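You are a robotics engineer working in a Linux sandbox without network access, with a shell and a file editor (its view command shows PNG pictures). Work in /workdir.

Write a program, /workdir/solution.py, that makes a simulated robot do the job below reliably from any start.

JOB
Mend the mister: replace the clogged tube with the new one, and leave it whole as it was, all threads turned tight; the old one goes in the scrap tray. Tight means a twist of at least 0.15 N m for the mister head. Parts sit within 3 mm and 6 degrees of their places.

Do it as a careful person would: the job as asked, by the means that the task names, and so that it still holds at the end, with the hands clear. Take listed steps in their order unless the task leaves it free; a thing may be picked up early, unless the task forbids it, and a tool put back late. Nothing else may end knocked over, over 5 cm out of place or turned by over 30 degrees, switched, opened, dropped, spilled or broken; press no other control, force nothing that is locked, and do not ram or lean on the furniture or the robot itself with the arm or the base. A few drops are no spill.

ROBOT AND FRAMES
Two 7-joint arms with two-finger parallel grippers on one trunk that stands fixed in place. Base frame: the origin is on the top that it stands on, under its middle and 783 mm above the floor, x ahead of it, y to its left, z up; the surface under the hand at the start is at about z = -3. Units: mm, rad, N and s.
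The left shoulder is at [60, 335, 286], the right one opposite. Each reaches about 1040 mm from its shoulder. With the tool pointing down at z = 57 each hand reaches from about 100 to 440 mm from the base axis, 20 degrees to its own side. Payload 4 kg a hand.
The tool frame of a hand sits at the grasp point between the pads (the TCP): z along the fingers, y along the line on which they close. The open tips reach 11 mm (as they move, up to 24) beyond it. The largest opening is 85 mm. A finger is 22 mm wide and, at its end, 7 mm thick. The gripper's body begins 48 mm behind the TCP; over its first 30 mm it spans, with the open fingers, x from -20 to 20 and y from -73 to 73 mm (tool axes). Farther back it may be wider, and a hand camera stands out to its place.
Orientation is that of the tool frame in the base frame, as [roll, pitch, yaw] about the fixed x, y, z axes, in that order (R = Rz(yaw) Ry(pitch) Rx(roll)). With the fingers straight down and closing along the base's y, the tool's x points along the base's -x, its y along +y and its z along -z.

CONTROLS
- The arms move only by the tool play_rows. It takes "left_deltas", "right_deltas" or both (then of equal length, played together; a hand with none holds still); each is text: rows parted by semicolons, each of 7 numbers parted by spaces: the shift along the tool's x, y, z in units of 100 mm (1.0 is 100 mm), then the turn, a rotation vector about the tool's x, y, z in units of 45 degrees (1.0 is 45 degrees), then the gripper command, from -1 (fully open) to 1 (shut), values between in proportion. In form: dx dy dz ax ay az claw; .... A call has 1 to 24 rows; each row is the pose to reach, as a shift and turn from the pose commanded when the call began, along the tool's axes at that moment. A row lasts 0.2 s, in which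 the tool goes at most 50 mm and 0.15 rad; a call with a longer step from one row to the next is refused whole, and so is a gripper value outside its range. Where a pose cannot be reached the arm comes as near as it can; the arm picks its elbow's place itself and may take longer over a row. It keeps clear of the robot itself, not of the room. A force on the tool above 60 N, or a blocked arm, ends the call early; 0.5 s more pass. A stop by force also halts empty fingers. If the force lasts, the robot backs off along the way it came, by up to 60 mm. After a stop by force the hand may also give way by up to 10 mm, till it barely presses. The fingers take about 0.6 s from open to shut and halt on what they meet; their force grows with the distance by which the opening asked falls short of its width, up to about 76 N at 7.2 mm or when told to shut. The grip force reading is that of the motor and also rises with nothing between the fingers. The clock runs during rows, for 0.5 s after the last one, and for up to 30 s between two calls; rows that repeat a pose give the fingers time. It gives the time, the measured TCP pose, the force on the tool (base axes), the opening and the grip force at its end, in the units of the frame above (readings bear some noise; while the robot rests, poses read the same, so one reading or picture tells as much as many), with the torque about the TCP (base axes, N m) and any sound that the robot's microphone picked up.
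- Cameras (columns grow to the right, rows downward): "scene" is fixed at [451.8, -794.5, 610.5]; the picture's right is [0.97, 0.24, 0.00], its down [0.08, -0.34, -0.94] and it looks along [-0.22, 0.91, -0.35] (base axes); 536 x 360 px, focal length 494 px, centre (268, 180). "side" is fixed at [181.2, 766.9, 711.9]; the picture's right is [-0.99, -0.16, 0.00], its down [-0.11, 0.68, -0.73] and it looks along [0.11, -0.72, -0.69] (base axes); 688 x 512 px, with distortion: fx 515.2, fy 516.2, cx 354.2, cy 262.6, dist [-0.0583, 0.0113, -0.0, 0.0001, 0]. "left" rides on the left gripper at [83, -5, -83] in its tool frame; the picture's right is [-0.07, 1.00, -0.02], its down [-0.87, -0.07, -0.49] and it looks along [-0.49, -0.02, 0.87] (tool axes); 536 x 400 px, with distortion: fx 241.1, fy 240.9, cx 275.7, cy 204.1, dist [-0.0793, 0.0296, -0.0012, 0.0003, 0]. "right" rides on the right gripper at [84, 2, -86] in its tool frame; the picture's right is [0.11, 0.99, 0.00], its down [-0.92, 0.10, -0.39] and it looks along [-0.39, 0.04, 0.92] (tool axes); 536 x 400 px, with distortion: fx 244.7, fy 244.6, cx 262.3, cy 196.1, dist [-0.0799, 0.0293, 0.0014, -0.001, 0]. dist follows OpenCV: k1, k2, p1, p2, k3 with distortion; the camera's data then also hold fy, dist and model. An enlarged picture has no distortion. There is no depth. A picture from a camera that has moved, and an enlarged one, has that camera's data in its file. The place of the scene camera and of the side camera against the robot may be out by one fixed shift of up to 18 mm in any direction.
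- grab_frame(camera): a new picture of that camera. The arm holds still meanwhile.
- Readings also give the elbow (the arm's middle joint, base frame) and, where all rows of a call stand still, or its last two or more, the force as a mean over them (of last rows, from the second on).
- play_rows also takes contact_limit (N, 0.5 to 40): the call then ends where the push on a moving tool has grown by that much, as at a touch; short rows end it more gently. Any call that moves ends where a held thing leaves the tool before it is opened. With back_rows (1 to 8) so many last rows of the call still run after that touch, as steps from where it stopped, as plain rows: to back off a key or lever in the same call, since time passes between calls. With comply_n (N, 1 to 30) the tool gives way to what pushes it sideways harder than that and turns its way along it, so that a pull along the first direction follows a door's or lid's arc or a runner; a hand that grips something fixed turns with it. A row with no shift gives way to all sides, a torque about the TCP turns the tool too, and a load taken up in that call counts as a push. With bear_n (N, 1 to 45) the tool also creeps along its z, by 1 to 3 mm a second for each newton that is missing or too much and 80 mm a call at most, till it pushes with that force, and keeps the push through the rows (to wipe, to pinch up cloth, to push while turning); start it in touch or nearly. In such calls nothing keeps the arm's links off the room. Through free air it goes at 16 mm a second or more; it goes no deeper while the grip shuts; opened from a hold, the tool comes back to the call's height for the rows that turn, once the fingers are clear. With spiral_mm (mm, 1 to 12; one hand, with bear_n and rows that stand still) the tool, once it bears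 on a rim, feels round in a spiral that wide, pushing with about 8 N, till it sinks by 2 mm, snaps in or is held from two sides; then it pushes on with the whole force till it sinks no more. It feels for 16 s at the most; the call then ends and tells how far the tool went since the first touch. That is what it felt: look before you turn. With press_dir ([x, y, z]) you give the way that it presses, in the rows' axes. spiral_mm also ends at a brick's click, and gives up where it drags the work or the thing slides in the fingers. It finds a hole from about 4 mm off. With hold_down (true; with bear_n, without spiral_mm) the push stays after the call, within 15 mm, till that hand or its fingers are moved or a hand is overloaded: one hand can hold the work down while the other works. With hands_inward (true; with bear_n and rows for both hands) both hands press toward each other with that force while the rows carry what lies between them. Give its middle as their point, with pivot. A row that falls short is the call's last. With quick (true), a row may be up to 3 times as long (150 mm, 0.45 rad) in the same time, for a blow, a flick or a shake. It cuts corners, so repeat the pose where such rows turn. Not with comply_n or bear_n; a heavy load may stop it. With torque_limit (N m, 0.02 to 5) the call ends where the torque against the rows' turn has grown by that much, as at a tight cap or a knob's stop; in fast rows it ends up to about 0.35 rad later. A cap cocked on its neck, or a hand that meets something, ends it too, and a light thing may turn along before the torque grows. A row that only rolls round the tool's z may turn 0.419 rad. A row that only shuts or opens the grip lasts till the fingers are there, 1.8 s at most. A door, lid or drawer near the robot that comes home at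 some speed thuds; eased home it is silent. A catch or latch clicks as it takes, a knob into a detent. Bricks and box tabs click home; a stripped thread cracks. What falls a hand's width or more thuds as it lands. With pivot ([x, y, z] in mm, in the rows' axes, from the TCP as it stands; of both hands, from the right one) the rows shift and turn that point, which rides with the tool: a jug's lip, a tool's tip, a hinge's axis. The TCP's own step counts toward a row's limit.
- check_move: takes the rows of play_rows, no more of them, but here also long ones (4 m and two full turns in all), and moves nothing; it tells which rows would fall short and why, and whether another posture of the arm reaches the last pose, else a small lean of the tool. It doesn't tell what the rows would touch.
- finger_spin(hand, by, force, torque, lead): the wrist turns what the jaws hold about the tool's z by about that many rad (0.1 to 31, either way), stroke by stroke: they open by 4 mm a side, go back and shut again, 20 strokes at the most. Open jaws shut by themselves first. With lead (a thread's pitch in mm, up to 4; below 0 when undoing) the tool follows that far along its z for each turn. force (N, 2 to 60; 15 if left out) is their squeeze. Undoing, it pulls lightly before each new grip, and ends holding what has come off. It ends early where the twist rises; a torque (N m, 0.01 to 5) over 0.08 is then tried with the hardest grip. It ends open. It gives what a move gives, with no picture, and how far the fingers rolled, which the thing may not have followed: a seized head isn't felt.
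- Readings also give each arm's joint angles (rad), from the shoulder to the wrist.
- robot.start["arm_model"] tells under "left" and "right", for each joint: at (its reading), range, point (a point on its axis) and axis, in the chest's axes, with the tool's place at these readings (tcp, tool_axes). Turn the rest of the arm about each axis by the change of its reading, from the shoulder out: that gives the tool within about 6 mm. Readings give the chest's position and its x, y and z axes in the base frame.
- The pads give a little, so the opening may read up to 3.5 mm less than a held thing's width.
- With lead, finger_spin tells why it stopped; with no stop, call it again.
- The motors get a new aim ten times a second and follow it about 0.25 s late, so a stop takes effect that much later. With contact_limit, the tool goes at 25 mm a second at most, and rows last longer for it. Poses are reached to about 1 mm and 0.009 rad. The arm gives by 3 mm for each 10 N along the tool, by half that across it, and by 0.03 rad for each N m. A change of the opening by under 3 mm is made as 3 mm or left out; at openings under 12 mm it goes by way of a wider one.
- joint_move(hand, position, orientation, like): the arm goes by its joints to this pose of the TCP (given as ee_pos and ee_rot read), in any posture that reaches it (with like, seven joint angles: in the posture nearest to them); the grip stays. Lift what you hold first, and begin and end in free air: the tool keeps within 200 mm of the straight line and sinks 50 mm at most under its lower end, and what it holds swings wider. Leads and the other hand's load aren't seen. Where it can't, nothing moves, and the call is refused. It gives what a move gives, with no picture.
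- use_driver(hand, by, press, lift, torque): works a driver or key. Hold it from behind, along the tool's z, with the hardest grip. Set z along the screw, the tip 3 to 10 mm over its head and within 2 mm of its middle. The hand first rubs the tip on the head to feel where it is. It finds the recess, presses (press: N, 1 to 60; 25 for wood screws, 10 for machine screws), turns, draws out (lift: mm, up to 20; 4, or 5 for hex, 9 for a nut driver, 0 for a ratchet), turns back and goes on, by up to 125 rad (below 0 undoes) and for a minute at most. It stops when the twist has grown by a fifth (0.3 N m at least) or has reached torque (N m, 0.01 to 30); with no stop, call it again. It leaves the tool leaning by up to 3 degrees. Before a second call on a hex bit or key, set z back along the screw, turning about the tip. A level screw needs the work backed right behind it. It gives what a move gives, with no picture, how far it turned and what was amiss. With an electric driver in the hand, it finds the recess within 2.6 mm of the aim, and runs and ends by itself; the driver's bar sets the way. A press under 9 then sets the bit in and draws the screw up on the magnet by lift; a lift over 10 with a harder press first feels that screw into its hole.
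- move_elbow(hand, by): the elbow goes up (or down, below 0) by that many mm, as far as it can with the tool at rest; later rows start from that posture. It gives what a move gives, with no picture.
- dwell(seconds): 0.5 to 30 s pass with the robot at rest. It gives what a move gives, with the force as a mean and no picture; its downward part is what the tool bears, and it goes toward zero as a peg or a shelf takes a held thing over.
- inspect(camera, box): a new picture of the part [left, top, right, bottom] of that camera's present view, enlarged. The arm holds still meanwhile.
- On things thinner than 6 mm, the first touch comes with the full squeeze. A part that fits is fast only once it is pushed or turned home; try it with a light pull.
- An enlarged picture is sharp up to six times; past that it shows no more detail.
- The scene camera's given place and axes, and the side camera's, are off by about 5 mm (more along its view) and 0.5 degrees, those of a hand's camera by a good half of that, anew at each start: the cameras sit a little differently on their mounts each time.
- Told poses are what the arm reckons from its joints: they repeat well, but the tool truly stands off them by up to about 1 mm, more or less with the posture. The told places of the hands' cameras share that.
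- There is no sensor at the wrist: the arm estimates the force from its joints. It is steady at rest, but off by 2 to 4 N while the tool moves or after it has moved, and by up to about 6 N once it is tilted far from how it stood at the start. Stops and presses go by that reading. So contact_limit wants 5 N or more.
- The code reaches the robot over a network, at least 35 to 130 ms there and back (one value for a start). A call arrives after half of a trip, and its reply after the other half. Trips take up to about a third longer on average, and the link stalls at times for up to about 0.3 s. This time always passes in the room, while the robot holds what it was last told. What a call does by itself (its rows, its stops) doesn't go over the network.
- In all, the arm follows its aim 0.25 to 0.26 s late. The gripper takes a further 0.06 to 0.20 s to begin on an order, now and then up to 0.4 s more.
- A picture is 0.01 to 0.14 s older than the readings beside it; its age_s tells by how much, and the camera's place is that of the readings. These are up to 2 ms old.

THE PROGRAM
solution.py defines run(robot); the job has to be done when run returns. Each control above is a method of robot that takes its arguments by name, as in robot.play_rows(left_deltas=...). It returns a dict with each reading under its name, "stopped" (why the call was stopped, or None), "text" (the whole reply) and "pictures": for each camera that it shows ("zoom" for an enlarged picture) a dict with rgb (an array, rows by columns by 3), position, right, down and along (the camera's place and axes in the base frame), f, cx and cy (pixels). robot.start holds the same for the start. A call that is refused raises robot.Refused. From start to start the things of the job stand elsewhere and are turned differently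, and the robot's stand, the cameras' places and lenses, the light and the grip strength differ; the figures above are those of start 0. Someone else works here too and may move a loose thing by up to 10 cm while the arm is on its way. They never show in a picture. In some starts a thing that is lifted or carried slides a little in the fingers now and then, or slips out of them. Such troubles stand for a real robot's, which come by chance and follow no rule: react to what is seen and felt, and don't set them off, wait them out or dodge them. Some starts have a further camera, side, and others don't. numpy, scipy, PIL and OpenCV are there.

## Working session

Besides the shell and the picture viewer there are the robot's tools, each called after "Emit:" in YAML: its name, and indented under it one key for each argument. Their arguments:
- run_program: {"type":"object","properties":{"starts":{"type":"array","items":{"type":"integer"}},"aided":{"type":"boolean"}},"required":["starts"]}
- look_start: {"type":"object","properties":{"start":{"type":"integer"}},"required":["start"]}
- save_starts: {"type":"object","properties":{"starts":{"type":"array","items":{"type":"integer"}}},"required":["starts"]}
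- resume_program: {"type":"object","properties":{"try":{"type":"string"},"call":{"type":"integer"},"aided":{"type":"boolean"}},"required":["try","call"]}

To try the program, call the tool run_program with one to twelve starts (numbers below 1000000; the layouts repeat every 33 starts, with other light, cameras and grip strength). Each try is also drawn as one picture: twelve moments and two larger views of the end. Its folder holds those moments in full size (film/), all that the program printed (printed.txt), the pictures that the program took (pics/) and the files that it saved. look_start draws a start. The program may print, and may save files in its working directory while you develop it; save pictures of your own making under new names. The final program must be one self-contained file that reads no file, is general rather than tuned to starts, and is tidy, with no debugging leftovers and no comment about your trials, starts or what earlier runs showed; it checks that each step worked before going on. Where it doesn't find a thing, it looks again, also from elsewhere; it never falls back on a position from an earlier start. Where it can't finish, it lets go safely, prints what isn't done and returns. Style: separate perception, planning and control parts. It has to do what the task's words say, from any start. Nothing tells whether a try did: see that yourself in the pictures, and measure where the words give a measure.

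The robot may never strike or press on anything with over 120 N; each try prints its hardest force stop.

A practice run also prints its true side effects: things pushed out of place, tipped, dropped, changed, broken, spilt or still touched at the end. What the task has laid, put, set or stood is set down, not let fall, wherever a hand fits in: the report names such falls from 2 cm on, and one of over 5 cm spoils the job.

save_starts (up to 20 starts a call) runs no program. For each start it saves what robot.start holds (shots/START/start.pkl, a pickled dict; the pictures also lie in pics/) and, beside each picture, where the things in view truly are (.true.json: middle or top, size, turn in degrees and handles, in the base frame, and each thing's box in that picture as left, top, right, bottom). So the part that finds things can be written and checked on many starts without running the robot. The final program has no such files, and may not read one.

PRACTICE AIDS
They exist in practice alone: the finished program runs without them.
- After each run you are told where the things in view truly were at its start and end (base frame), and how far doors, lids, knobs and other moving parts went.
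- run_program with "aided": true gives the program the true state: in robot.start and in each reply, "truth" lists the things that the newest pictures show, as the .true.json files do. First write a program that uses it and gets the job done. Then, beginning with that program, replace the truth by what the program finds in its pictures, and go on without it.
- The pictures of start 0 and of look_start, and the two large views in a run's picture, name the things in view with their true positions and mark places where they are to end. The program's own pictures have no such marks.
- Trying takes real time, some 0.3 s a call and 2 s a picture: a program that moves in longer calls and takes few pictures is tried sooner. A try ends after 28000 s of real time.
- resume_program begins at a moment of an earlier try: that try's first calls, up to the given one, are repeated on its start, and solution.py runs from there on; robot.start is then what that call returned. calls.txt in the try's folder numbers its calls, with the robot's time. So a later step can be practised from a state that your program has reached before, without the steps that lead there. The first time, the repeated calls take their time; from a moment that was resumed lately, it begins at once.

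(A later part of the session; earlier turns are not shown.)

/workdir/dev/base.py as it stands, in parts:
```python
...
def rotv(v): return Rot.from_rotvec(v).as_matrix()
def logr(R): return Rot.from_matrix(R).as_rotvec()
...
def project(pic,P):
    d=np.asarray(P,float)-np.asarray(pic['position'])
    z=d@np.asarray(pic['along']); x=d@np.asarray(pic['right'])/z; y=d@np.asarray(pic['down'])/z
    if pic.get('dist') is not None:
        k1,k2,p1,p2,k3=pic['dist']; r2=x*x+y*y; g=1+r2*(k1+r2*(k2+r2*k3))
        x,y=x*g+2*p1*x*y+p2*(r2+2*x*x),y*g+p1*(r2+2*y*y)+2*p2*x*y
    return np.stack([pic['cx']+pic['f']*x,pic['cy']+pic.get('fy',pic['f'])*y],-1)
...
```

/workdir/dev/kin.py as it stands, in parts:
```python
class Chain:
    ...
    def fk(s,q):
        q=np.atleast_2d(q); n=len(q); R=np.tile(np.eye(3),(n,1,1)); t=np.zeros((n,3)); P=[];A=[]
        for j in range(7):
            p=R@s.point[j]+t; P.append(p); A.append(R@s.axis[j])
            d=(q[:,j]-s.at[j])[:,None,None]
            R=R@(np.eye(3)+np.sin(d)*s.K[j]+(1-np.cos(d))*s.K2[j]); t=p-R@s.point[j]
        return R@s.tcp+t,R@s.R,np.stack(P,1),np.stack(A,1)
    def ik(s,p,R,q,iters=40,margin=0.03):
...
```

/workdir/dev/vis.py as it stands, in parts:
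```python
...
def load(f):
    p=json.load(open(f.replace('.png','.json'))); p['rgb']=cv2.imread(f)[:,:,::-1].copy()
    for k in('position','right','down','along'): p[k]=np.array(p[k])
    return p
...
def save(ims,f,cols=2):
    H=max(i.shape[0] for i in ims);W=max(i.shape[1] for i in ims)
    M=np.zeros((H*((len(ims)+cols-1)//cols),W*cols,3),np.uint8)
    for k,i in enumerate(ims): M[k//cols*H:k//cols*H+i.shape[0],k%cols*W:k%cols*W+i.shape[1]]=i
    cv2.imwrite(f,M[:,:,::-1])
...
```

Emit:
resume_program:
  try: "010_start0"
  call: 139
  aided: true

```text
start 0: the program ran to its end; ended at 246 s after 46 calls; force stops 0; side effects: ms bottle is still touched; ms head is still touched; picture: runs/011_start0/film.png
truly, at the start (base frame, mm): mister bottle middle [310.0, 132.0, 66.0], turned 161.0 degrees; new tube middle [378.0, 268.0, 78.0], turned -28.0 degrees; mister head middle [295.0, 134.0, 154.0], turned -5.0 degrees; scrap top [297.0, 335.0, 1.0], turned -116.0 degrees; tube holder middle [378.0, 268.0, 43.0], turned -114.0 degrees; scrap tray middle [297.0, 335.0, 13.0], turned -116.0 degrees; iron rest middle [287.0, -99.0, 11.0], turned -99.0 degrees; lid middle [756.0, 572.0, 382.0], turned -115.0 degrees; lint roller middle [549.0, 742.0, 141.0], turned -121.0 degrees; white napkin middle [600.0, 168.0, -2.0], its own corners [[439.0, 373.0, -2.0], [403.0, 27.0, -2.0], [743.0, -21.0, -1.0], [780.0, 324.0, -2.0]], 100% lying open
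truly, at the end (base frame, mm): mister bottle middle [316.0, 128.0, 67.0], turned 139.0 degrees; new tube middle [378.0, 268.0, 78.0], turned -28.0 degrees; mister head middle [321.0, 145.0, 153.0], turned -113.0 degrees; scrap top [297.0, 335.0, 1.0], turned -116.0 degrees; tube holder middle [378.0, 268.0, 43.0], turned -114.0 degrees; scrap tray middle [297.0, 335.0, 13.0], turned -116.0 degrees; iron rest middle [287.0, -99.0, 11.0], turned -99.0 degrees; white napkin middle [600.0, 168.0, -2.0], its own corners [[439.0, 373.0, -2.0], [403.0, 27.0, -2.0], [743.0, -21.0, -1.0], [780.0, 324.0, -2.0]], 100% lying open
-1.654 0.53 -0.76 1.726 [] | -1.648 0.11 -0.27 1.742 [] | -1.639 -0.14 -0.09 1.747 [] | -1.634 -0.22 0.01 1.747 [] | -1.618 -0.31 0.03 1.747 [] | -1.606 -0.26 0.05 1.747 [] | -1.592 -0.28 0.03 1.747 [] | -1.586 -0.28 0.04 1.747 [] | -1.571 -0.29 0.05 1.747 [] | -1.559 -0.27 0.02 1.747 [] | -1.545 -0.25 0.01 1.744 [] | -1.538 -0.29 0.02 1.747 [] | -1.526 -0.31 0.03 1.745 [] | -1.511 -0.28 -0.03 1.745 [] | -1.497 -0.27 0.01 1.745 [] | -1.485 -0.22 0.02 1.745 [] |      mister head [311.0, 149.0, 153.0] [79.0, 39.0, 64.0] -85.0 1 [120.0, 185.0]
     mister bottle [312.0, 133.0, 66.0] [62.0, 62.0, 137.0] 159.0 1 [-3.0, 135.0]
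 r [312.7, 126.3, 70.3] yaw 1.75 F [-1.6, 1.0, -1.7] M [0.26, 0.01, -0.07] w 61.9 g 72.6 q7 0.209 []
-1.489 0.0 -0.19 1.742 [] | -1.505 0.07 -0.26 1.74 [] | -1.513 0.08 -0.24 1.738 [] | -1.526 0.08 -0.22 1.738 [] | -1.539 0.06 -0.27 1.738 [] | -1.552 0.02 -0.27 1.737 [] | -1.565 0.1 -0.26 1.737 [] | -1.573 0.09 -0.31 1.737 [] | -1.585 0.11 -0.27 1.737 [] | -1.599 0.07 -0.24 1.737 [] | -1.611 0.05 -0.27 1.735 [] | -1.623 0.09 -0.28 1.735 [] | -1.632 0.11 -0.29 1.735 [] | -1.644 0.19 -0.44 1.733 [] | -1.665 0.73 -1.03 1.728 [] | -1.682 1.45 -1.81 1.71 [] | -1.704 2.01 -2.37 1.693 [] | -1.729 2.65 -2.88 1.682 [] | -1.752 2.88 -3.2 1.667 [] | -1.805 2.66 -2.86 1.677 [] | -1.857 2.39 -2.57 1.675 [] | -1.915 1.8 -1.98 1.691 [] | -1.95 2.44 -2.33 1.709 [] | -1.968 2.15 -2.29 1.686 [] | -1.995 2.99 -3.05 1.69 [] | -2.03 2.97 -3.02 1.661 [] |      mister head [320.0, 145.0, 153.0] [79.0, 39.0, 64.0] -113.0 2 [119.0, 187.0]
     mister bottle [316.0, 128.0, 67.0] [62.0, 62.0, 137.0] 139.0 2 [-3.0, 137.0]
```

```bash
cd /workdir; python3 - <<'E'
import sys,pickle; sys.path.insert(0,'dev')
from vis import *
exec(open('dev/kin.py').read())
np.set_printoptions(precision=3,suppress=True,linewidth=150)
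st=pickle.load(open('shots/0/start.pkl','rb'))
Rr=Chain(st,'right');L=Chain(st,'left')
def sim(C,q0,q1,roll=None):
    p0,R0=[a[0] for a in C.fk(q0)[:2]]; p1,R1=[a[0] for a in C.fk(q1)[:2]]
    a=logr(R0.T@R1); q=np.array([q0])
    for t in np.linspace(0,1,30): q,_=C.ik(p0+(p1-p0)*t,R0@rotv(a*t),q,3)
    print(q[0]-q1, ' moved',np.array(q1)-q0)
sim(Rr,[0.195,0.731,-0.127,2.248,1.508,-1.264,-0.162],[0.202,1.182,-0.108,2.161,1.436,-1.286,0.213])
sim(Rr,[0.202,1.182,-0.108,2.161,1.436,-1.286,0.213],[0.333,1.196,-0.185,2.105,1.276,-1.229,0.199])
qs=[[0.405, 0.099, -0.281, 1.93, 0.028, 1.117, 2.531],[0.49, 0.204, -0.211, 2.087, 0.065, 0.857, 2.489],[0.607, 0.197, -0.072, 2.089, 0.023, 0.859, 1.532],[0.721, 0.195, 0.065, 2.087, -0.014, 0.866, 0.576],[0.895, 0.192, 0.267, 2.094, -0.065, 0.866, -0.361],[1.012, 0.195, 0.41, 2.098, -0.103, 0.869, -1.314],[1.183, 0.206, 0.614, 2.103, -0.154, 0.874, -2.257]]
for a,b in zip(qs,qs[1:]): sim(L,a,b)
sim(Rr,[0.4, 0.026, 0.155, 1.759, -0.003, 1.354, 1.48],[0.351, 0.382, 0.29, 1.318, -0.115, 1.459, 1.648])
sim(Rr,[0.934, 0.473, 0.049, 1.037, -0.021, 1.632, 2.248],[0.426, 0.012, 0.187, 1.487, -0.005, 1.644, 3.051])
# mast
ims=[]
for s,c in((25,'side'),(27,'side'),(28,'scene'),(4,'side')):
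    p=load(f'shots/{s}/pics/000_{c}.png'); im=p['rgb'].copy()
    for P,r in [((0,0,30),55),((0,0,90),55),((55,0,135),35),((-55,0,135),35)]+[((-0.24*(z-130),0,z),22) for z in range(150,800,60)]+[((60,330,z),50) for z in range(30,300,50)]:
        u=project(p,P); d=(np.array(P)-p['position'])@p['along']
        if d>50: cv2.circle(im,tuple(u.astype(int)),int(r*p['f']/d),(255,255,0))
    ims.append(im)
save(ims,'/tmp/m.png',2)
E
```

```text
[ 0.01  -0.001  0.012  0.    -0.002 -0.012 -0.002]  moved [ 0.007  0.451  0.019 -0.087 -0.072 -0.022  0.375]
[ 0. -0.  0.  0. -0. -0. -0.]  moved [ 0.131  0.014 -0.077 -0.056 -0.16   0.057 -0.014]
[-0.057  0.005 -0.068 -0.002  0.019  0.001 -0.022]  moved [ 0.085  0.105  0.07   0.157  0.037 -0.26  -0.042]
[ 0.018 -0.001  0.021  0.001 -0.005 -0.     0.006]  moved [ 0.117 -0.007  0.139  0.002 -0.042  0.002 -0.957]
[ 0.016 -0.     0.019  0.001 -0.005  0.     0.006]  moved [ 0.114 -0.002  0.137 -0.002 -0.037  0.007 -0.956]
[-0.042 -0.001 -0.049 -0.001  0.012 -0.001 -0.014]  moved [ 0.174 -0.003  0.202  0.007 -0.051  0.    -0.937]
[ 0.015  0.001  0.018  0.    -0.004  0.     0.005]  moved [ 0.117  0.003  0.143  0.004 -0.038  0.003 -0.953]
[-0.027 -0.003 -0.033 -0.001  0.009 -0.001 -0.011]  moved [ 0.171  0.011  0.204  0.005 -0.051  0.005 -0.943]
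[-0.054 -0.003 -0.083 -0.002  0.031 -0.003 -0.027]  moved [-0.049  0.356  0.135 -0.441 -0.112  0.105  0.168]
[ 0.057 -0.001  0.058  0.002 -0.    -0.    -0.027]  moved [-0.508 -0.461  0.138  0.45   0.016  0.012  0.803]
```

View /tmp/m.png

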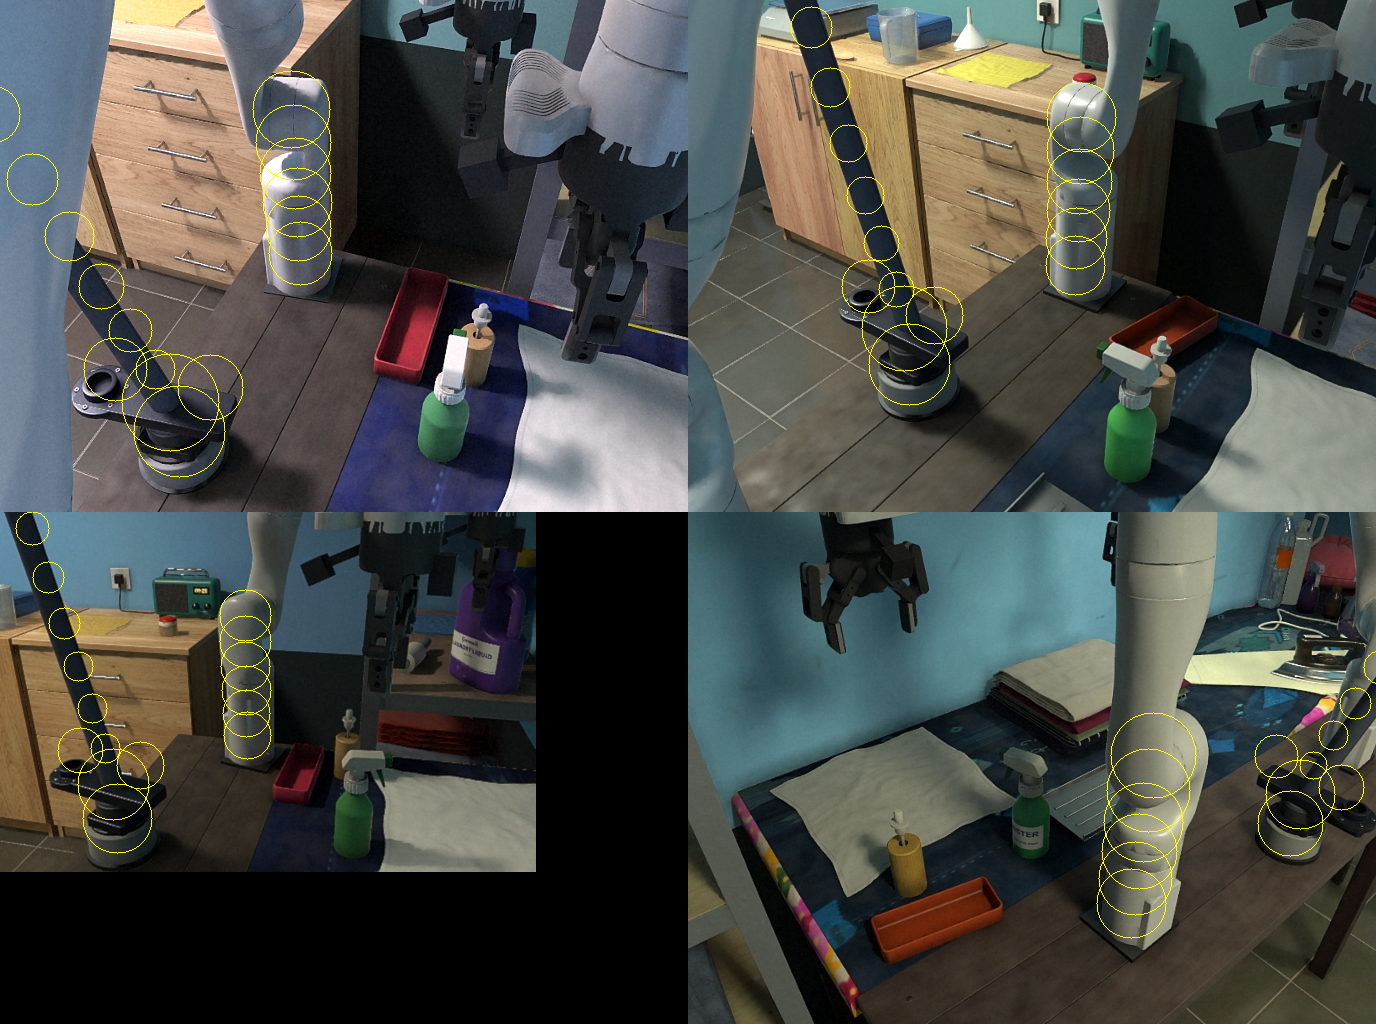

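```bash
cd /workdir; df -h . | tail -1; mkdir -p src; cat > src/0_geometry.py <<'E'
"""Mend the mister: swap its clogged dip tube for the new one.

The right hand holds the bottle from the side.  The left hand unscrews the
head and stands it on the table, lays the clogged tube in the scrap tray, puts
the new tube in the bottle and screws the head on until it is tight.

Parts: geometry, shapes, perception, planning, control, the job.
Units are mm, rad and N; a pose is a 4 x 4 matrix in the base frame.
"""
from itertools import product

import cv2
import numpy as np
from scipy.sparse.csgraph import dijkstra
from scipy.spatial import ConvexHull
from scipy.spatial.distance import cdist
from scipy.spatial.transform import Rotation


class Trouble(Exception):
    """A step did not work out; it may be tried again."""


# ================================================================== geometry

X, Y, Z = np.eye(3)
TURN = 2 * np.pi


def unit(v):
    return v / np.maximum(np.linalg.norm(v, axis=-1, keepdims=True), 1e-9)


def level(azimuth):
    """The level unit vector with this azimuth."""
    return np.array([np.cos(azimuth), np.sin(azimuth), 0.0])


def azimuth_of(v):
    return np.arctan2(v[1], v[0])


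def pose(position=(0, 0, 0), turn=(0, 0, 0)):
    """The pose with this position and rotation vector."""
    result = np.eye(4)
    result[:3, :3] = cv2.Rodrigues(np.asarray(turn, float))[0]
    result[:3, 3] = position
    return result


def frame(position, y_axis, z_axis):
    """The pose with this position and these y and z axes."""
    result = np.eye(4)
    result[:3] = np.column_stack([np.cross(y_axis, z_axis), y_axis, z_axis, position])
    return result


def pointing(position, azimuth, dip):
    """A tool pose that points along an azimuth, dipping, with its camera above or ahead."""
    return frame(position, level(azimuth - np.pi / 2), level(azimuth) * np.cos(dip) - Z * np.sin(dip))


def shifted(start, shift):
    result = start.copy()
    result[..., :3, 3] += shift
    return result


def place(where, points):
    """Points given in the frame of a pose (or of a stack of poses), in the outer frame."""
    return points @ np.swapaxes(where[..., :3, :3], -1, -2) + where[..., None, :3, 3]


def offset(start, end):
    """The shift and rotation vector from one pose to another, in the axes of the first."""
    step = np.linalg.inv(start) @ end
    return step[:3, 3], Rotation.from_matrix(step[:3, :3]).as_rotvec()


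def apart(start, end):
    """The distance and the angle between two poses."""
    return tuple(np.linalg.norm(part) for part in offset(start, end))


def tilt_of(where):
    return np.arccos(np.clip(where[2, 2], -1, 1))


def straight(start, end, step, angle_step=0.12):
    """Evenly spaced poses from after the start up to the end."""
    shift, turn = offset(start, end)
    count = int(max(np.linalg.norm(shift) / step, np.linalg.norm(turn) / angle_step)) + 1
    return [start @ pose(shift * k / count, turn * k / count) for k in range(1, count + 1)]


E
cat > src/1_shapes.py <<'E'
# ==================================================================== shapes
# Nominal sizes.  The mister, its tubes and the holder share one scale, which is measured.

BOTTLE_RADIUS, BOTTLE_WALL_TOP = 29.0, 80.0
HEAD_HEIGHT, HEAD_WIDTH, COLLAR_RADIUS = 60.0, 24.0, 18.0
HEAD_SEAT, PITCH, THREAD_TURNS = 115.0, 3.0, 2.2
THREAD_START = HEAD_SEAT + PITCH * THREAD_TURNS
TUBE_LENGTH, FLANGE_TOP, FLANGE_RADIUS, STUB_RADIUS, FILTER_RADIUS = 139.0, 121.0, 13.0, 6.0, 5.0
TUBE_SEAT, HOLDER_SEAT = 10.0, 5.7
TRAY_SIZE, TRAY_WALL, TRAY_FLOOR = (177.0, 67.0, 30.0), 3.5, 4.0


def lathe(*profile):
    """The corners of a solid of revolution with these (radius, height) rings."""
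    angles = np.arange(36) * TURN / 36
    return np.array([(r * np.cos(a), r * np.sin(a), z) for r, z in profile for a in angles])


def slab(half_width, outline, bevel=0.0):
    """The corners of an (x, z) outline drawn out along y, with bevelled sides."""
    outline = np.array(outline, float)
    middle, half = (outline.max(0) + outline.min(0)) / 2, np.ptp(outline, axis=0) / 2
    layers = [(half_width - bevel, outline), (half_width, middle + (outline - middle) * (1 - bevel / half))]
    return np.array([(x, side * y, z) for y, layer in layers for x, z in layer for side in (-1, 1)])


class Piece:
    """A convex, evenly coloured piece of a thing, with sample points along its edges."""

    def __init__(self, colour, corners):
        hull = ConvexHull(corners)
        self.colour, self.corners = colour, corners[hull.vertices]
        self.planes = np.unique(hull.equations.round(5), axis=0)
        random = np.random.default_rng(0)
        samples = []
        for face, k in product(range(len(hull.simplices)), range(3)):
            other = hull.neighbors[face, k]
            normals = hull.equations[[face, other], :3]
            if other > face and normals[0] @ normals[1] < 1 - 1e-6:
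                a, b = corners[np.delete(hull.simplices[face], k)]
                length = np.linalg.norm(b - a)
                samples += [(a + (b - a) * t / length, (b - a) / length, *normals)
                            for t in np.arange(random.uniform(0, 1.5), length, 1.5)]
        self.points, self.tangents, *self.normals = np.array(samples).transpose(1, 0, 2)


class Shape:
    """Convex pieces for seeing a thing, and balls (x, y, z, radius) for keeping clear of it."""

    def __init__(self, pieces, balls):
        self.pieces = [Piece(*piece) for piece in pieces]
        self.balls = np.array(balls, float)


def bottle_shape():
    return Shape([("green", lathe((26.5, 0), (29, 2.5), (29, 80), (27.3, 86), (14, 110))),
                  ("green", lathe((14, 109), (14.2, 128)))],
                 [(0, 0, z, 30) for z in range(5, 81, 15)] + [(0, 0, 104, 18), (0, 0, 116, 16)])


def head_shape():
    shroud = [(37, 60), (39, 58), (39, 42), (13, 36), (-14, 36), (-20, 37.5), (-22, 40.5), (-13, 58), (-8, 60)]
    return Shape([("white", lathe((17.8, 0), (17.8, 19), (17.3, 23.5))),
                  ("white", lathe((11, 23), (11, 37))),
                  ("white", slab(12, shroud, 1.2)),
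                  ("green", slab(8, [(38, 43), (50.5, 43), (51.5, 44), (51.5, 58), (50.5, 59), (38, 59)], 1)),
                  ("green", slab(5, [(24, 41), (33.5, 42), (44, 7), (40, 6)]))],
                 [(0, 0, 15, 21), (-8, 0, 46, 16), (10, 0, 48, 16), (28, 0, 49, 16), (44, 0, 51, 12),
                  (33, 0, 29, 8), (38, 0, 18, 7), (41, 0, 10, 6)])


def tube_shape(colour):
    return Shape([(colour, lathe((3.2, 0), (5, 2), (5, 10), (2.6, 13))),
                  (colour, lathe((2.5, 12), (2.5, 97))),
                  (colour, lathe((3, 96), (9, 105.5), (9, 118.5))),
                  (colour, lathe((13, 118), (13, 121))),
                  (colour, lathe((6, 120.5), (6, 136.5), (4.6, 139)))],
                 [(0, 0, z, 5) for z in range(5, 100, 9)] + [(0, 0, 108, 9), (0, 0, 119, 13), (0, 0, 133, 6)])


def holder_shape():
    return Shape([("tan", lathe((24, 0), (24, 84), (22, 86)))], [(0, 0, z, 26) for z in range(6, 77, 14)])


def tray_shape(length, width, height):
    x, y, r = length / 2, width / 2, TRAY_WALL / 2 + 0.5
    rim = [(along, side * (y - r)) for along in np.linspace(r - x, x - r, 26) for side in (-1, 1)]
    rim += [(side * (x - r), across) for across in np.linspace(r - y, y - r, 14)[1:-1] for side in (-1, 1)]
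    shape = Shape([("red", slab(y, [(-x, 0), (x, 0), (x, height), (-x, height)]))],
                  [(*point, height - r, r) for point in rim])
    shape.size = np.array([length, width, height])
    return shape


class Thing:
    """A shape at a scale, and where it is believed to be (None while that is not known)."""

    def __init__(self, name, shape, scale=1.0, where=None):
        self.name, self.shape, self.scale, self.pose = name, shape, scale, where

    @property
    def position(self):
        return self.pose[:3, 3]

    def at_height(self, height):
        """The thing's own frame, moved up its axis by a nominal height."""
        return self.pose @ pose(Z * height * self.scale)

    def balls(self, where):
        balls = self.shape.balls * self.scale
        return np.column_stack([place(where, balls[:, :3]), balls[:, 3]])


class Scene:
    """What is known of the table and of the things of the job."""

    def __init__(self):
        self.table = -5.0
        self.bottle = Thing("bottle", bottle_shape())
        self.head = Thing("mister head", head_shape())
        self.old_tube = Thing("clogged tube", tube_shape("brown"))
        self.new_tube = Thing("new tube", tube_shape("white"))
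        self.holder = Thing("tube holder", holder_shape())
        self.tray = Thing("scrap tray", tray_shape(*TRAY_SIZE))
        self.bare_spots = np.zeros((0, 3))

    @property
    def scale(self):
        return self.bottle.scale

    @scale.setter
    def scale(self, value):
        for thing in (self.bottle, self.head, self.old_tube, self.new_tube, self.holder):
            thing.scale = value

    def known(self):
        things = (self.bottle, self.head, self.old_tube, self.new_tube, self.holder, self.tray)
        return [thing for thing in things if thing.pose is not None]


def finger_reach(opening):
    """How far the finger tips reach beyond the TCP at an opening."""
    return np.sqrt(57.0 ** 2 - (opening / 2 - 5.5) ** 2) - 32.6


def finger_balls(opening):
    """Balls that cover the fingers' pads, in the tool frame."""
    tip, y = finger_reach(opening), opening / 2
    one = [(x, y + 3.5, tip - back, 4) for x in (-7.5, 0, 7.5) for back in (3.5, 11, 19, 27, 35)]
    one += [(0, y + 7, tip - back, 7) for back in (14, 24, 34)]
    return np.array([(x, side * y, z, r) for x, y, z, r in one for side in (-1, 1)])


def gripper_balls(opening):
    """Balls that cover the finger links, the gripper's body and its cameras, in the tool frame."""
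    tip, y = finger_reach(opening), opening / 2
    link = [(y + 8, tip - 45), *np.linspace((y + 22, tip - 50), (54 + opening / 10, -66 - opening / 5), 4)]
    half = [(x, *point, 10) for point in link for x in (-10, 10)] + [(0, 22, -70, 24), (60, 25, -148, 26)]
    middle = [(85, 0, -97, 21), (55, 0, -112, 14), (-40, 0, -88, 19), (-40, 0, -104, 19)]
    middle += [(0, 0, -back, 42) for back in (120, 145, 175, 205, 240, 275)]
    return np.array([(x, side * y, z, r) for x, y, z, r in half for side in (-1, 1)] + middle)


E
cat > src/3_planning.py <<'E'
# ================================================================== planning

LOW_CLUTTER, TALL_CLUTTER = 30.0, 100.0
WANTED_GAP, TRAVEL_GAP = 25.0, 15.0
HOVER = 65.0


class Arm:
    """The kinematics of one arm.  All methods work on stacks of postures."""

    def __init__(self, start, side):
        model = start["arm_model"][side]
        chest = frame(start["chest position"], *np.array(start["chest axes"])[1:])
        self.zero = np.array(model["at"])
        self.low, self.high = np.array(model["range"]).T
        self.points = place(chest, np.array(model["point"]))
        self.axes = unit(np.array(model["axis"]) @ chest[:3, :3].T)
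        tool_turn = Rotation.from_matrix(np.array(model["tool_axes"]).T).as_rotvec()
        self.tool = chest @ pose(model["tcp"], tool_turn)
        self.skews = [np.cross(np.eye(3), axis) for axis in self.axes]
        self.shoulder = self.points[1]
        self.column = np.array([(*self.points[0, :2], z, 52) for z in range(15, 230, 30)] + [(*self.shoulder, 72)])

    def forward(self, q):
        """The tool poses, and a point on each joint's axis, and the axes."""
        moved = np.tile(np.eye(4), (len(q), 1, 1))
        points, axes = [], []
        for angle, point, axis, skew in zip((q - self.zero).T[..., None, None], self.points, self.axes, self.skews):
            points.append(moved[:, :3, :3] @ point + moved[:, :3, 3])
            axes.append(moved[:, :3, :3] @ axis)
            moved[:, :3, :3] = moved[:, :3, :3] @ (np.eye(3) + np.sin(angle) * skew + (1 - np.cos(angle)) * (skew @ skew))
            moved[:, :3, 3] = points[-1] - moved[:, :3, :3] @ point
        return moved @ self.tool, np.stack(points, 1), np.stack(axes, 1)

    def solve(self, goals, q, steps, free=np.ones(7)):
        """Least-motion steps toward the goals; gives the postures and which of them got there."""
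        for _ in range(steps):
            tools, points, axes = self.forward(q)
            turns = Rotation.from_matrix(goals[:, :3, :3] @ tools[:, :3, :3].transpose(0, 2, 1)).as_rotvec()
            error = np.hstack([(goals[:, :3, 3] - tools[:, :3, 3]) / 300, turns])
            rates = np.concatenate([np.cross(axes, tools[:, None, :3, 3] - points) / 300, axes], 2) * free[:, None]
            step = (rates @ np.linalg.solve(rates.transpose(0, 2, 1) @ rates + 1e-3 * np.eye(6), error[..., None]))[..., 0]
            q = q + step / np.maximum(1, np.abs(step).max(1, keepdims=True) / 0.6)
        return q, np.linalg.norm(error, axis=1) < 4e-3

    def margin(self, q):
        """How far each joint is from the nearer end of its range."""
        return np.minimum(q - self.low, self.high - q)

    def postures(self, goals):
        """Elbow-up postures that reach the goals, and the index of the goal that each one reaches."""
        wrists = goals[:, :3, 3] - goals[:, :3, 2] * np.linalg.norm(self.tool[:3, 3] - self.points[5])
        heading = azimuth_of((wrists - self.shoulder).T) * self.axes[0, 2]
        q = np.tile([0, 0.6, 0, 1.8, 0, 0.8, 0], (len(goals), 1))
        q[:, 0] = heading
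        held_swing = np.array([1, 1, 0, 1, 1, 1, 1.0])
        turned = self.forward(q)[0]
        turned[:, :3, :3] = goals[:, :3, :3]
        turned[:, :3, 3] = self.forward(q)[1][:, 5] + goals[:, :3, 3] - wrists
        q = self.solve(turned, q, 10, np.array([0, 0, 0, 0, 1, 1, 1.0]))[0]
        q = self.solve(goals, q, 8, held_swing)[0]
        flipped = q * [1, 1, 1, 1, 1, -1, 1] + [0, 0, 0, 0, np.pi, 0, np.pi]
        q = np.vstack([wrist + swing * np.eye(7)[2] for wrist in (q, flipped) for swing in (0, -0.6, 0.6)])
        index = np.arange(len(q)) % len(goals)
        q, reached = self.solve(goals[index], q, 8, held_swing)
        q = (q + np.pi) % TURN - np.pi
        reached &= self.margin(q).min(1) > 0.01
        return q[reached], index[reached]

    def follow(self, q, routes):
        """The postures that rows take from q along the routes, and which routes can be followed."""
        trail, possible = [], np.ones(len(q), bool)
        for goals in routes.transpose(1, 0, 2, 3):
            q, reached = self.solve(goals, q, 4)
            possible &= reached & (self.margin(q).min(1) > 0.01)
            trail.append(q)
        return np.stack(trail, 1), possible

    def links(self, points):
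        """Ball centres along the upper arm and the forearm."""
        upper = np.linspace(points[:, 1], points[:, 3], 9, axis=1)[:, 1:]
        return upper, np.linspace(points[:, 3], points[:, 5], 8, axis=1)[:, 1:]


class Room:
    """The space that the arms may use: over the table, around the things of the job."""

    MAST = np.array([(0, 0, 30, 55), (0, 0, 85, 55), (55, 0, 110, 38), (-60, 0, 110, 40)]
                    + [(30 - 0.24 * z, 0, z, 30) for z in range(150, 800, 50)], float)

    def __init__(self, scene):
        self.scene = scene
        self.far = self.left = np.inf
        self.right = -np.inf

    def enclose(self):
        """Bound the space by the things: furniture or a wall may stand not far beyond them."""
        scene = self.scene
        self.far = max(thing.position[0] for thing in scene.known()) + 270
        self.left = max(scene.tray.balls(scene.tray.pose)[:, 1].max() + 35, scene.holder.position[1] + 95)
        self.right = scene.bottle.position[1] - 130

    def admit(self, thing):
        """Widen the space to a thing that now stands near or beyond its bounds."""
        reach = thing.balls(thing.pose)[:, :2]
        self.far = max(self.far, reach[:, 0].max() + 50)
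        self.left = max(self.left, reach[:, 1].max() + 50)
        self.right = min(self.right, reach[:, 1].min() - 60)

    def gaps(self, centres, radii, floor):
        """The least gaps of stacks of balls to the table, to piles beside the work and to the bounds."""
        x, y, z = np.moveaxis(centres, -1, 0)
        height = z - self.scene.table
        pile = np.stack([380 - x, y - self.right, height - TALL_CLUTTER])
        pile = np.linalg.norm(np.maximum(pile, 0), axis=0)
        return [(gap - radii).min(1) for gap in (height - floor, pile, np.maximum(self.left - y, 170 - x), self.far - x)]


class Planner:
    """Chooses poses and ways for one hand, with its load, while all else stands still."""

    def __init__(self, room, hand, other, opening=None, ignore=(), load=None):
        self.room, self.arm, self.q = room, hand.arm, hand.q
        opening = hand.width if opening is None else opening
        thing, grasp = load or (hand.held, hand.grasp)
        low = [finger_balls(opening)] + ([thing.balls(grasp)] if thing else [])
        self.balls = np.vstack([gripper_balls(opening)] + low)
        self.floor = np.where(np.arange(len(self.balls)) < len(gripper_balls(opening)), LOW_CLUTTER, -8.0)
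        links = np.hstack(other.arm.links(other.arm.forward(other.q[None])[1]))[0]
        other_hand = np.vstack([gripper_balls(other.width), finger_balls(other.width)[::3]])
        other_hand[:, :3] = place(other.pose, other_hand[:, :3])
        groups = [np.vstack([other_hand, np.column_stack([links, np.full(len(links), 50)])]),
                  np.vstack([Room.MAST, hand.arm.column, other.arm.column])]
        groups += [t.balls(t.pose) for t in room.scene.known() if t is not thing and t not in ignore]
        self.groups = groups

    def ball_gaps(self, centres, radii, floor, groups):
        gaps = self.room.gaps(centres, radii, floor)
        for group in groups:
            nearest = [(cdist(part, group[:, :3]) - group[:, 3]).min(1)
                       for part in np.array_split(centres.reshape(-1, 3), 1 + centres.size // 12000)]
            gaps.append((np.concatenate(nearest).reshape(len(centres), -1) - radii).min(1))
        return np.stack(gaps, 1)

    def hand_gaps(self, tools):
        """For each tool pose, the hand's gap to each kind of obstacle."""
        return self.ball_gaps(place(tools, self.balls[:, :3]), self.balls[:, 3], self.floor, self.groups)

    def link_gaps(self, q):
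        """For each posture, the gaps of the arm's links to the obstacles and to its own hand."""
        tools, points, _ = self.arm.forward(q)
        upper, fore = self.arm.links(points)
        balls = self.balls[self.balls[:, 3] > 4]
        own = np.linalg.norm(place(tools, balls[:, :3])[:, None] - upper[:, :5, None], axis=-1) - balls[:, 3] - 50
        return np.hstack([self.ball_gaps(fore, 48, LOW_CLUTTER, self.groups),
                          self.ball_gaps(upper, 50, TALL_CLUTTER, self.groups[:1]), own.min((1, 2))[:, None]])

    def gaps(self, q):
        return np.hstack([self.hand_gaps(self.arm.forward(q)[0]), self.link_gaps(q)])

    @staticmethod
    def crowding(gaps, count):
        """The cost of the narrowest gaps along each of so many routes; infinite for a collision."""
        gaps = gaps.reshape(count, -1, gaps.shape[1]).min(1)
        cost = 6 * (np.maximum(0, 1 - gaps / WANTED_GAP) ** 3).sum(1)
        return np.where(gaps.min(1) > 0, cost, np.inf)

    def rate(self, routes, bias=0.0, wrist=None, most=120):
        """The cost of each route (a row of tool poses), and the best posture in which to begin it."""
        routes = np.array(routes)
        base = bias + self.crowding(self.hand_gaps(routes.reshape(-1, 4, 4)), len(routes))
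        costs, postures = np.full(len(routes), np.inf), np.zeros((len(routes), 7))
        order = np.argsort(base)[:np.isfinite(base).sum()]
        for first in range(0, len(order), most):
            batch = order[first:first + most]
            if base[batch[0]] > costs.min():
                break
            q, index = self.arm.postures(routes[batch, 0])
            near, reached = self.arm.solve(routes[batch, 0], np.tile(self.q, (len(batch), 1)), 4)
            q, index = np.vstack([q, near[reached]]), np.concatenate([batch[index], batch[reached]])
            if not len(q):
                continue
            trail, possible = self.arm.follow(q, routes[index])
            cost = base[index] + self.crowding(self.link_gaps(trail.reshape(-1, 7)), len(q))
            cost += 3 * (np.maximum(0, 1 - self.arm.margin(trail).min(1) / 0.3) ** 2).sum(1)
            cost += 0.5 * q[:, 2] ** 2 + np.abs(q - self.q) @ [0.3, 0.3, 0.3, 0.3, 0.3, 0.3, 0.1]
            if wrist is not None:
                cost += 0.4 * np.abs(q[:, 6] - wrist)
            for k in np.flatnonzero(possible):
                if cost[k] < costs[index[k]]:
                    costs[index[k]], postures[index[k]] = cost[k], q[k]
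        return costs, postures

    def choose(self, routes, what, **options):
        """The index of the best route and the posture in which to begin it."""
        if len(routes):
            costs, postures = self.rate(routes, **options)
            if np.isfinite(costs.min()):
                return costs.argmin(), postures[costs.argmin()]
        raise Trouble(f"there is no room to {what}")

    def gaps_to_keep(self, goal):
        """The gaps to keep on a way to the goal: the travel gap, or less where its ends have less."""
        return np.minimum(TRAVEL_GAP, self.gaps(np.array([self.q, goal])).min(0) - 2)

    def way(self, goal):
        """Postures from the present one to the goal, with a clear straight joint move between each two."""
        keep = self.gaps_to_keep(goal)
        random = np.random.default_rng(int(np.abs(self.q).sum() * 1e3))
        for count, spread in ((0, 0), (80, 0.2), (120, 0.45), (160, 0.8)):
            nodes = np.array([self.q, goal])
            if count:
                extra = self.q + (goal - self.q) * random.uniform(-0.1, 1.1, (count, 1)) + random.normal(0, spread, (count, 7))
                nodes = np.vstack([nodes, extra[(self.arm.margin(extra).min(1) > 0.08) & (self.gaps(extra) > keep + 3).all(1)]])
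            lengths = cdist(nodes, nodes, w=[1, 2, 1, 1.5, 0.7, 0.7, 0.15]) + 0.15
            checked = set()
            for _ in range(250):
                distance, previous = dijkstra(lengths, indices=1, return_predecessors=True)
                if np.isinf(distance[0]):
                    break
                chain = [0]
                while chain[-1] != 1:
                    chain.append(previous[chain[-1]])
                for a, b in zip(chain, chain[1:]):
                    if (a, b) not in checked and not (self.gaps(joint_line(nodes[a], nodes[b], 0.06)) > keep).all():
                        lengths[a, b] = lengths[b, a] = 0
                        break
                    checked.add((a, b))
                else:
                    return nodes[chain]
        raise Trouble("there is no clear way for the arm")

    def as_rows(self, way):
        """The way as tool poses for rows, or None where rows would lead the arm into another posture."""
        dense = np.vstack([joint_line(a, b, 0.01) for a, b in zip(way, way[1:])])
        tools, points, _ = self.arm.forward(dense)
        rows = [tools[0]]
        for tool, following in zip(tools[1:], tools[2:]):
            distance, angle = apart(rows[-1], following)
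            if distance > 32 or angle > 0.12:
                rows.append(tool)
        rows = np.array(rows[1:] + [tools[-1]])
        (trail,), (possible,) = self.arm.follow(self.q[None], rows[None])
        elbow_off = np.linalg.norm(self.arm.forward(trail[-1:])[1][0, 3] - points[-1, 3])
        margin = np.minimum(0.15, self.arm.margin(way).min(0) - 0.02)
        faithful = elbow_off < 45 and np.abs(trail[-1] - way[-1])[4:].max() < 0.3 and (self.arm.margin(trail) > margin).all()
        smooth = np.abs(np.diff(np.vstack([self.q, trail]), axis=0)).max() < 0.3
        return rows if possible and faithful and smooth and (self.gaps(trail) > self.gaps_to_keep(way[-1]) - 2).all() else None


def joint_line(start, end, step):
    return np.linspace(start, end, 2 + int(np.abs(end - start).max() / step))


def through(*poses):
    """A route through these poses, with a pose halfway between each two."""
    halves = [shifted(a, (b[:3, 3] - a[:3, 3]) / 2) for a, b in zip(poses, poses[1:])]
    return [poses[0]] + [step for pair in zip(halves, poses[1:]) for step in pair]


def backed(tool, distance):
    return tool @ pose(-Z * distance)


def bottle_grips(bottle):
    """Side grips on the bottle, nearly level so that the head can swing past the hand's camera."""
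    for azimuth, dip in product(np.radians(np.arange(55, 141, 5)), np.radians([12, 14, 16])):
        grip = pointing(bottle.position + Z * (BOTTLE_WALL_TOP * bottle.scale - 7) - 6 * level(azimuth), azimuth, dip)
        wrist = backed(grip, 300)[:3, 3]
        yield grip, shifted(grip, 8 * Z - HOVER * level(azimuth)), abs(wrist[0] - 240) / 100 + 25 * (dip - np.radians(12))


def shroud_grips(head):
    """The two grips from above on the head's flat sides, as tool poses in the head's frame."""
    height = (HEAD_HEIGHT - 21) * head.scale + finger_reach(HEAD_WIDTH)
    return [frame(Z * height, side * Y, -Z) for side in (-1, 1)]


def stub_grip(tube, lean):
    """A grip on a tube's stub, as a tool pose in its frame; a positive lean turns the camera toward its tip."""
    along = -Z * np.cos(lean) - X * np.sin(lean)
    tips = Z * (FLANGE_TOP * tube.scale + 3.0 + 11 * abs(np.sin(lean))) - X * 5 * np.sin(lean)
    return frame(tips - along * finger_reach(2 * STUB_RADIUS), -Y, along)


def spins(where, count):
    """A pose turned about its own z in so many even steps."""
    return [where @ pose(turn=Z * TURN * k / count) for k in range(count)]


def tray_lays(tray, tube, up):
    """Poses of a tube lying in the tray with its own direction `up` about upward, each with a cost."""
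    room, length = tray.shape.size[0] - 2 * TRAY_WALL, TUBE_LENGTH * tube.scale
    own = pose(turn=-Z * azimuth_of(up))
    for end, slope, roll in product((0, np.pi), np.radians([5, 8, 11, 14, 18]), np.radians([0, -15, 15, -30, 30])):
        heading = level(azimuth_of(tray.pose[:3, 0]) + end)
        tip = tray.position - heading * (room / 2 - min(10, (room - length) / 2))
        tip += Z * (TRAY_FLOOR + FILTER_RADIUS * tube.scale + 2)
        lay = frame(tip, np.cross(heading, Z), heading * np.cos(slope) + Z * np.sin(slope))
        yield lay @ pose(turn=Z * roll) @ own, 60 * slope ** 2 + abs(roll)


E
cat > src/4_control.py <<'E'
# =================================================================== control

FULL_OPENING = 85.0


class Link:
    """The robot, with its newest readings."""

    def __init__(self, robot):
        self.robot, self.readings = robot, robot.start

    def call(self, control, **arguments):
        try:
            reply = getattr(self.robot, control)(**arguments)
        except self.robot.Refused as refusal:
            raise Trouble(f"{control} was refused: {refusal}") from refusal
        if "left_ee_pos" in reply:
            self.readings = reply
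        return reply


class Hand:
    """Moves one hand and keeps track of what it holds."""

    def __init__(self, link, side):
        self.link, self.side = link, side
        self.arm = Arm(link.robot.start, side)
        self.aim = self.pose
        self.opening = self.width
        self.held = self.grasp = None

    def reading(self, name):
        return np.array(self.link.readings[f"{self.side}_{name}"], float)

    @property
    def pose(self):
        return pose(self.reading("ee_pos"), Rotation.from_euler("xyz", self.reading("ee_rot")).as_rotvec())

    @property
    def height(self):
        return self.reading("ee_pos")[2]

    @property
    def q(self):
        return self.reading("joint angles")

    @property
    def width(self):
        return float(self.reading("grip_width"))

    def take(self, thing):
        """Note that the hand holds the thing, as that stands now."""
        self.held, self.grasp = thing, np.linalg.inv(self.pose) @ thing.pose

    def carry_along(self):
        """Move the held thing's pose along with the hand, or report that it is gone."""
        thing = self.held
        if thing:
            thing.pose = self.pose @ self.grasp
            if self.width < 3:
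                self.held = self.grasp = None
                raise Trouble(f"the {thing.name} slipped out of the fingers")

    def follow(self, poses, **limits):
        """Play the poses as rows.  Gives why the hand stopped early, or None."""
        for first in range(0, len(poses), 24):
            part = poses[first:first + 24]
            claw = np.clip(1 - 2 * self.opening / FULL_OPENING, -1, 1)
            rows = [(*shift / 100, *turn / (np.pi / 4), claw) for shift, turn in (offset(self.aim, p) for p in part)]
            text = "; ".join(" ".join(f"{value:.5f}" for value in row) for row in rows)
            reply = self.link.call("play_rows", **{f"{self.side}_deltas": text}, **limits)
            stopped = reply["stopped"] or ("out of reach" if "out of reach" in reply["text"] else None)
            self.aim = self.pose if stopped else part[-1]
            self.carry_along()
            if stopped:
                return stopped
        return None

    def move(self, goal, step=25.0):
        """Go straight to a pose through free air."""
        stopped = self.follow(straight(self.aim, goal, step))
        if stopped:
            raise Trouble(f"the {self.side} hand was stopped: {stopped}")

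    def feel(self, goal, step=5.0, force=8.0):
        """Go straight toward a pose and stop at a touch.  Tells whether it stopped."""
        return bool(self.follow(straight(self.aim, goal, step, 0.04), contact_limit=force))

    def settle(self, goal):
        """Go to a pose in free air, and take out what the measured pose then lacks."""
        self.move(goal)
        distance, angle = apart(self.pose, goal)
        if distance > 0.8 or angle > 0.012:
            self.aim = self.pose
            self.move(goal)

    def roll(self, angle, step, pitch=0.0, **limits):
        """Roll about the tool's z, advancing like a screw of this pitch."""
        count = int(abs(angle) / step) + 1
        angles = np.linspace(0, angle, count + 1)[1:]
        return self.follow([self.aim @ pose(Z * pitch * a / TURN, Z * a) for a in angles], **limits)

    def roll_room(self, sense):
        """How far the tool can roll in this sense before its wrist nears the end of its range."""
        q, angle = self.q[None], 0.0
        start = self.arm.forward(q)[0][0]
        while angle < TURN + 0.5:
            q, reached = self.arm.solve((start @ pose(turn=Z * sense * (angle + 0.1)))[None], q, 3)
            if not reached[0] or sense * q[0, 6] > self.arm.high[6] - 0.2 or self.arm.margin(q)[0, :6].min() < 0.005:
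                break
            angle += 0.1
        return angle

    def set_opening(self, opening):
        self.opening = opening
        self.follow([self.aim] * 3)

    def release(self, opening):
        self.held = self.grasp = None
        self.set_opening(opening)

    def swing(self, goal):
        """Go by the joints to a posture, in stretches that stay near a straight line."""
        line = joint_line(self.q, goal, 0.05)
        tools = self.arm.forward(line)[0]
        track = tools[:, :3, 3]
        bulge = np.linalg.norm(track - np.linspace(track[0], track[-1], len(track)), axis=1).max()
        if bulge > 120 or track[:, 2].min() < track[[0, -1], 2].min() - 30:
            self.swing(line[len(line) // 2])
            self.swing(goal)
            return
        reply = self.link.call("joint_move", hand=self.side, position=track[-1].tolist(), like=goal.tolist(),
                               orientation=Rotation.from_matrix(tools[-1, :3, :3]).as_euler("xyz").tolist())
        self.aim = self.pose if reply["stopped"] else tools[-1]
        self.carry_along()
        if reply["stopped"]:
            raise Trouble(f"the {self.side} arm was stopped: {reply['stopped']}")

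    def travel(self, planner, goal):
        """Go to a posture along a clear way."""
        way = planner.way(goal)
        rows = planner.as_rows(way)
        if rows is None:
            for posture in way[1:]:
                self.swing(posture)
        else:
            stopped = self.follow(rows)
            if stopped:
                raise Trouble(f"the {self.side} arm was stopped: {stopped}")


E
```

```text
/dev/vda        252G  1.7G   80G   2% /
```

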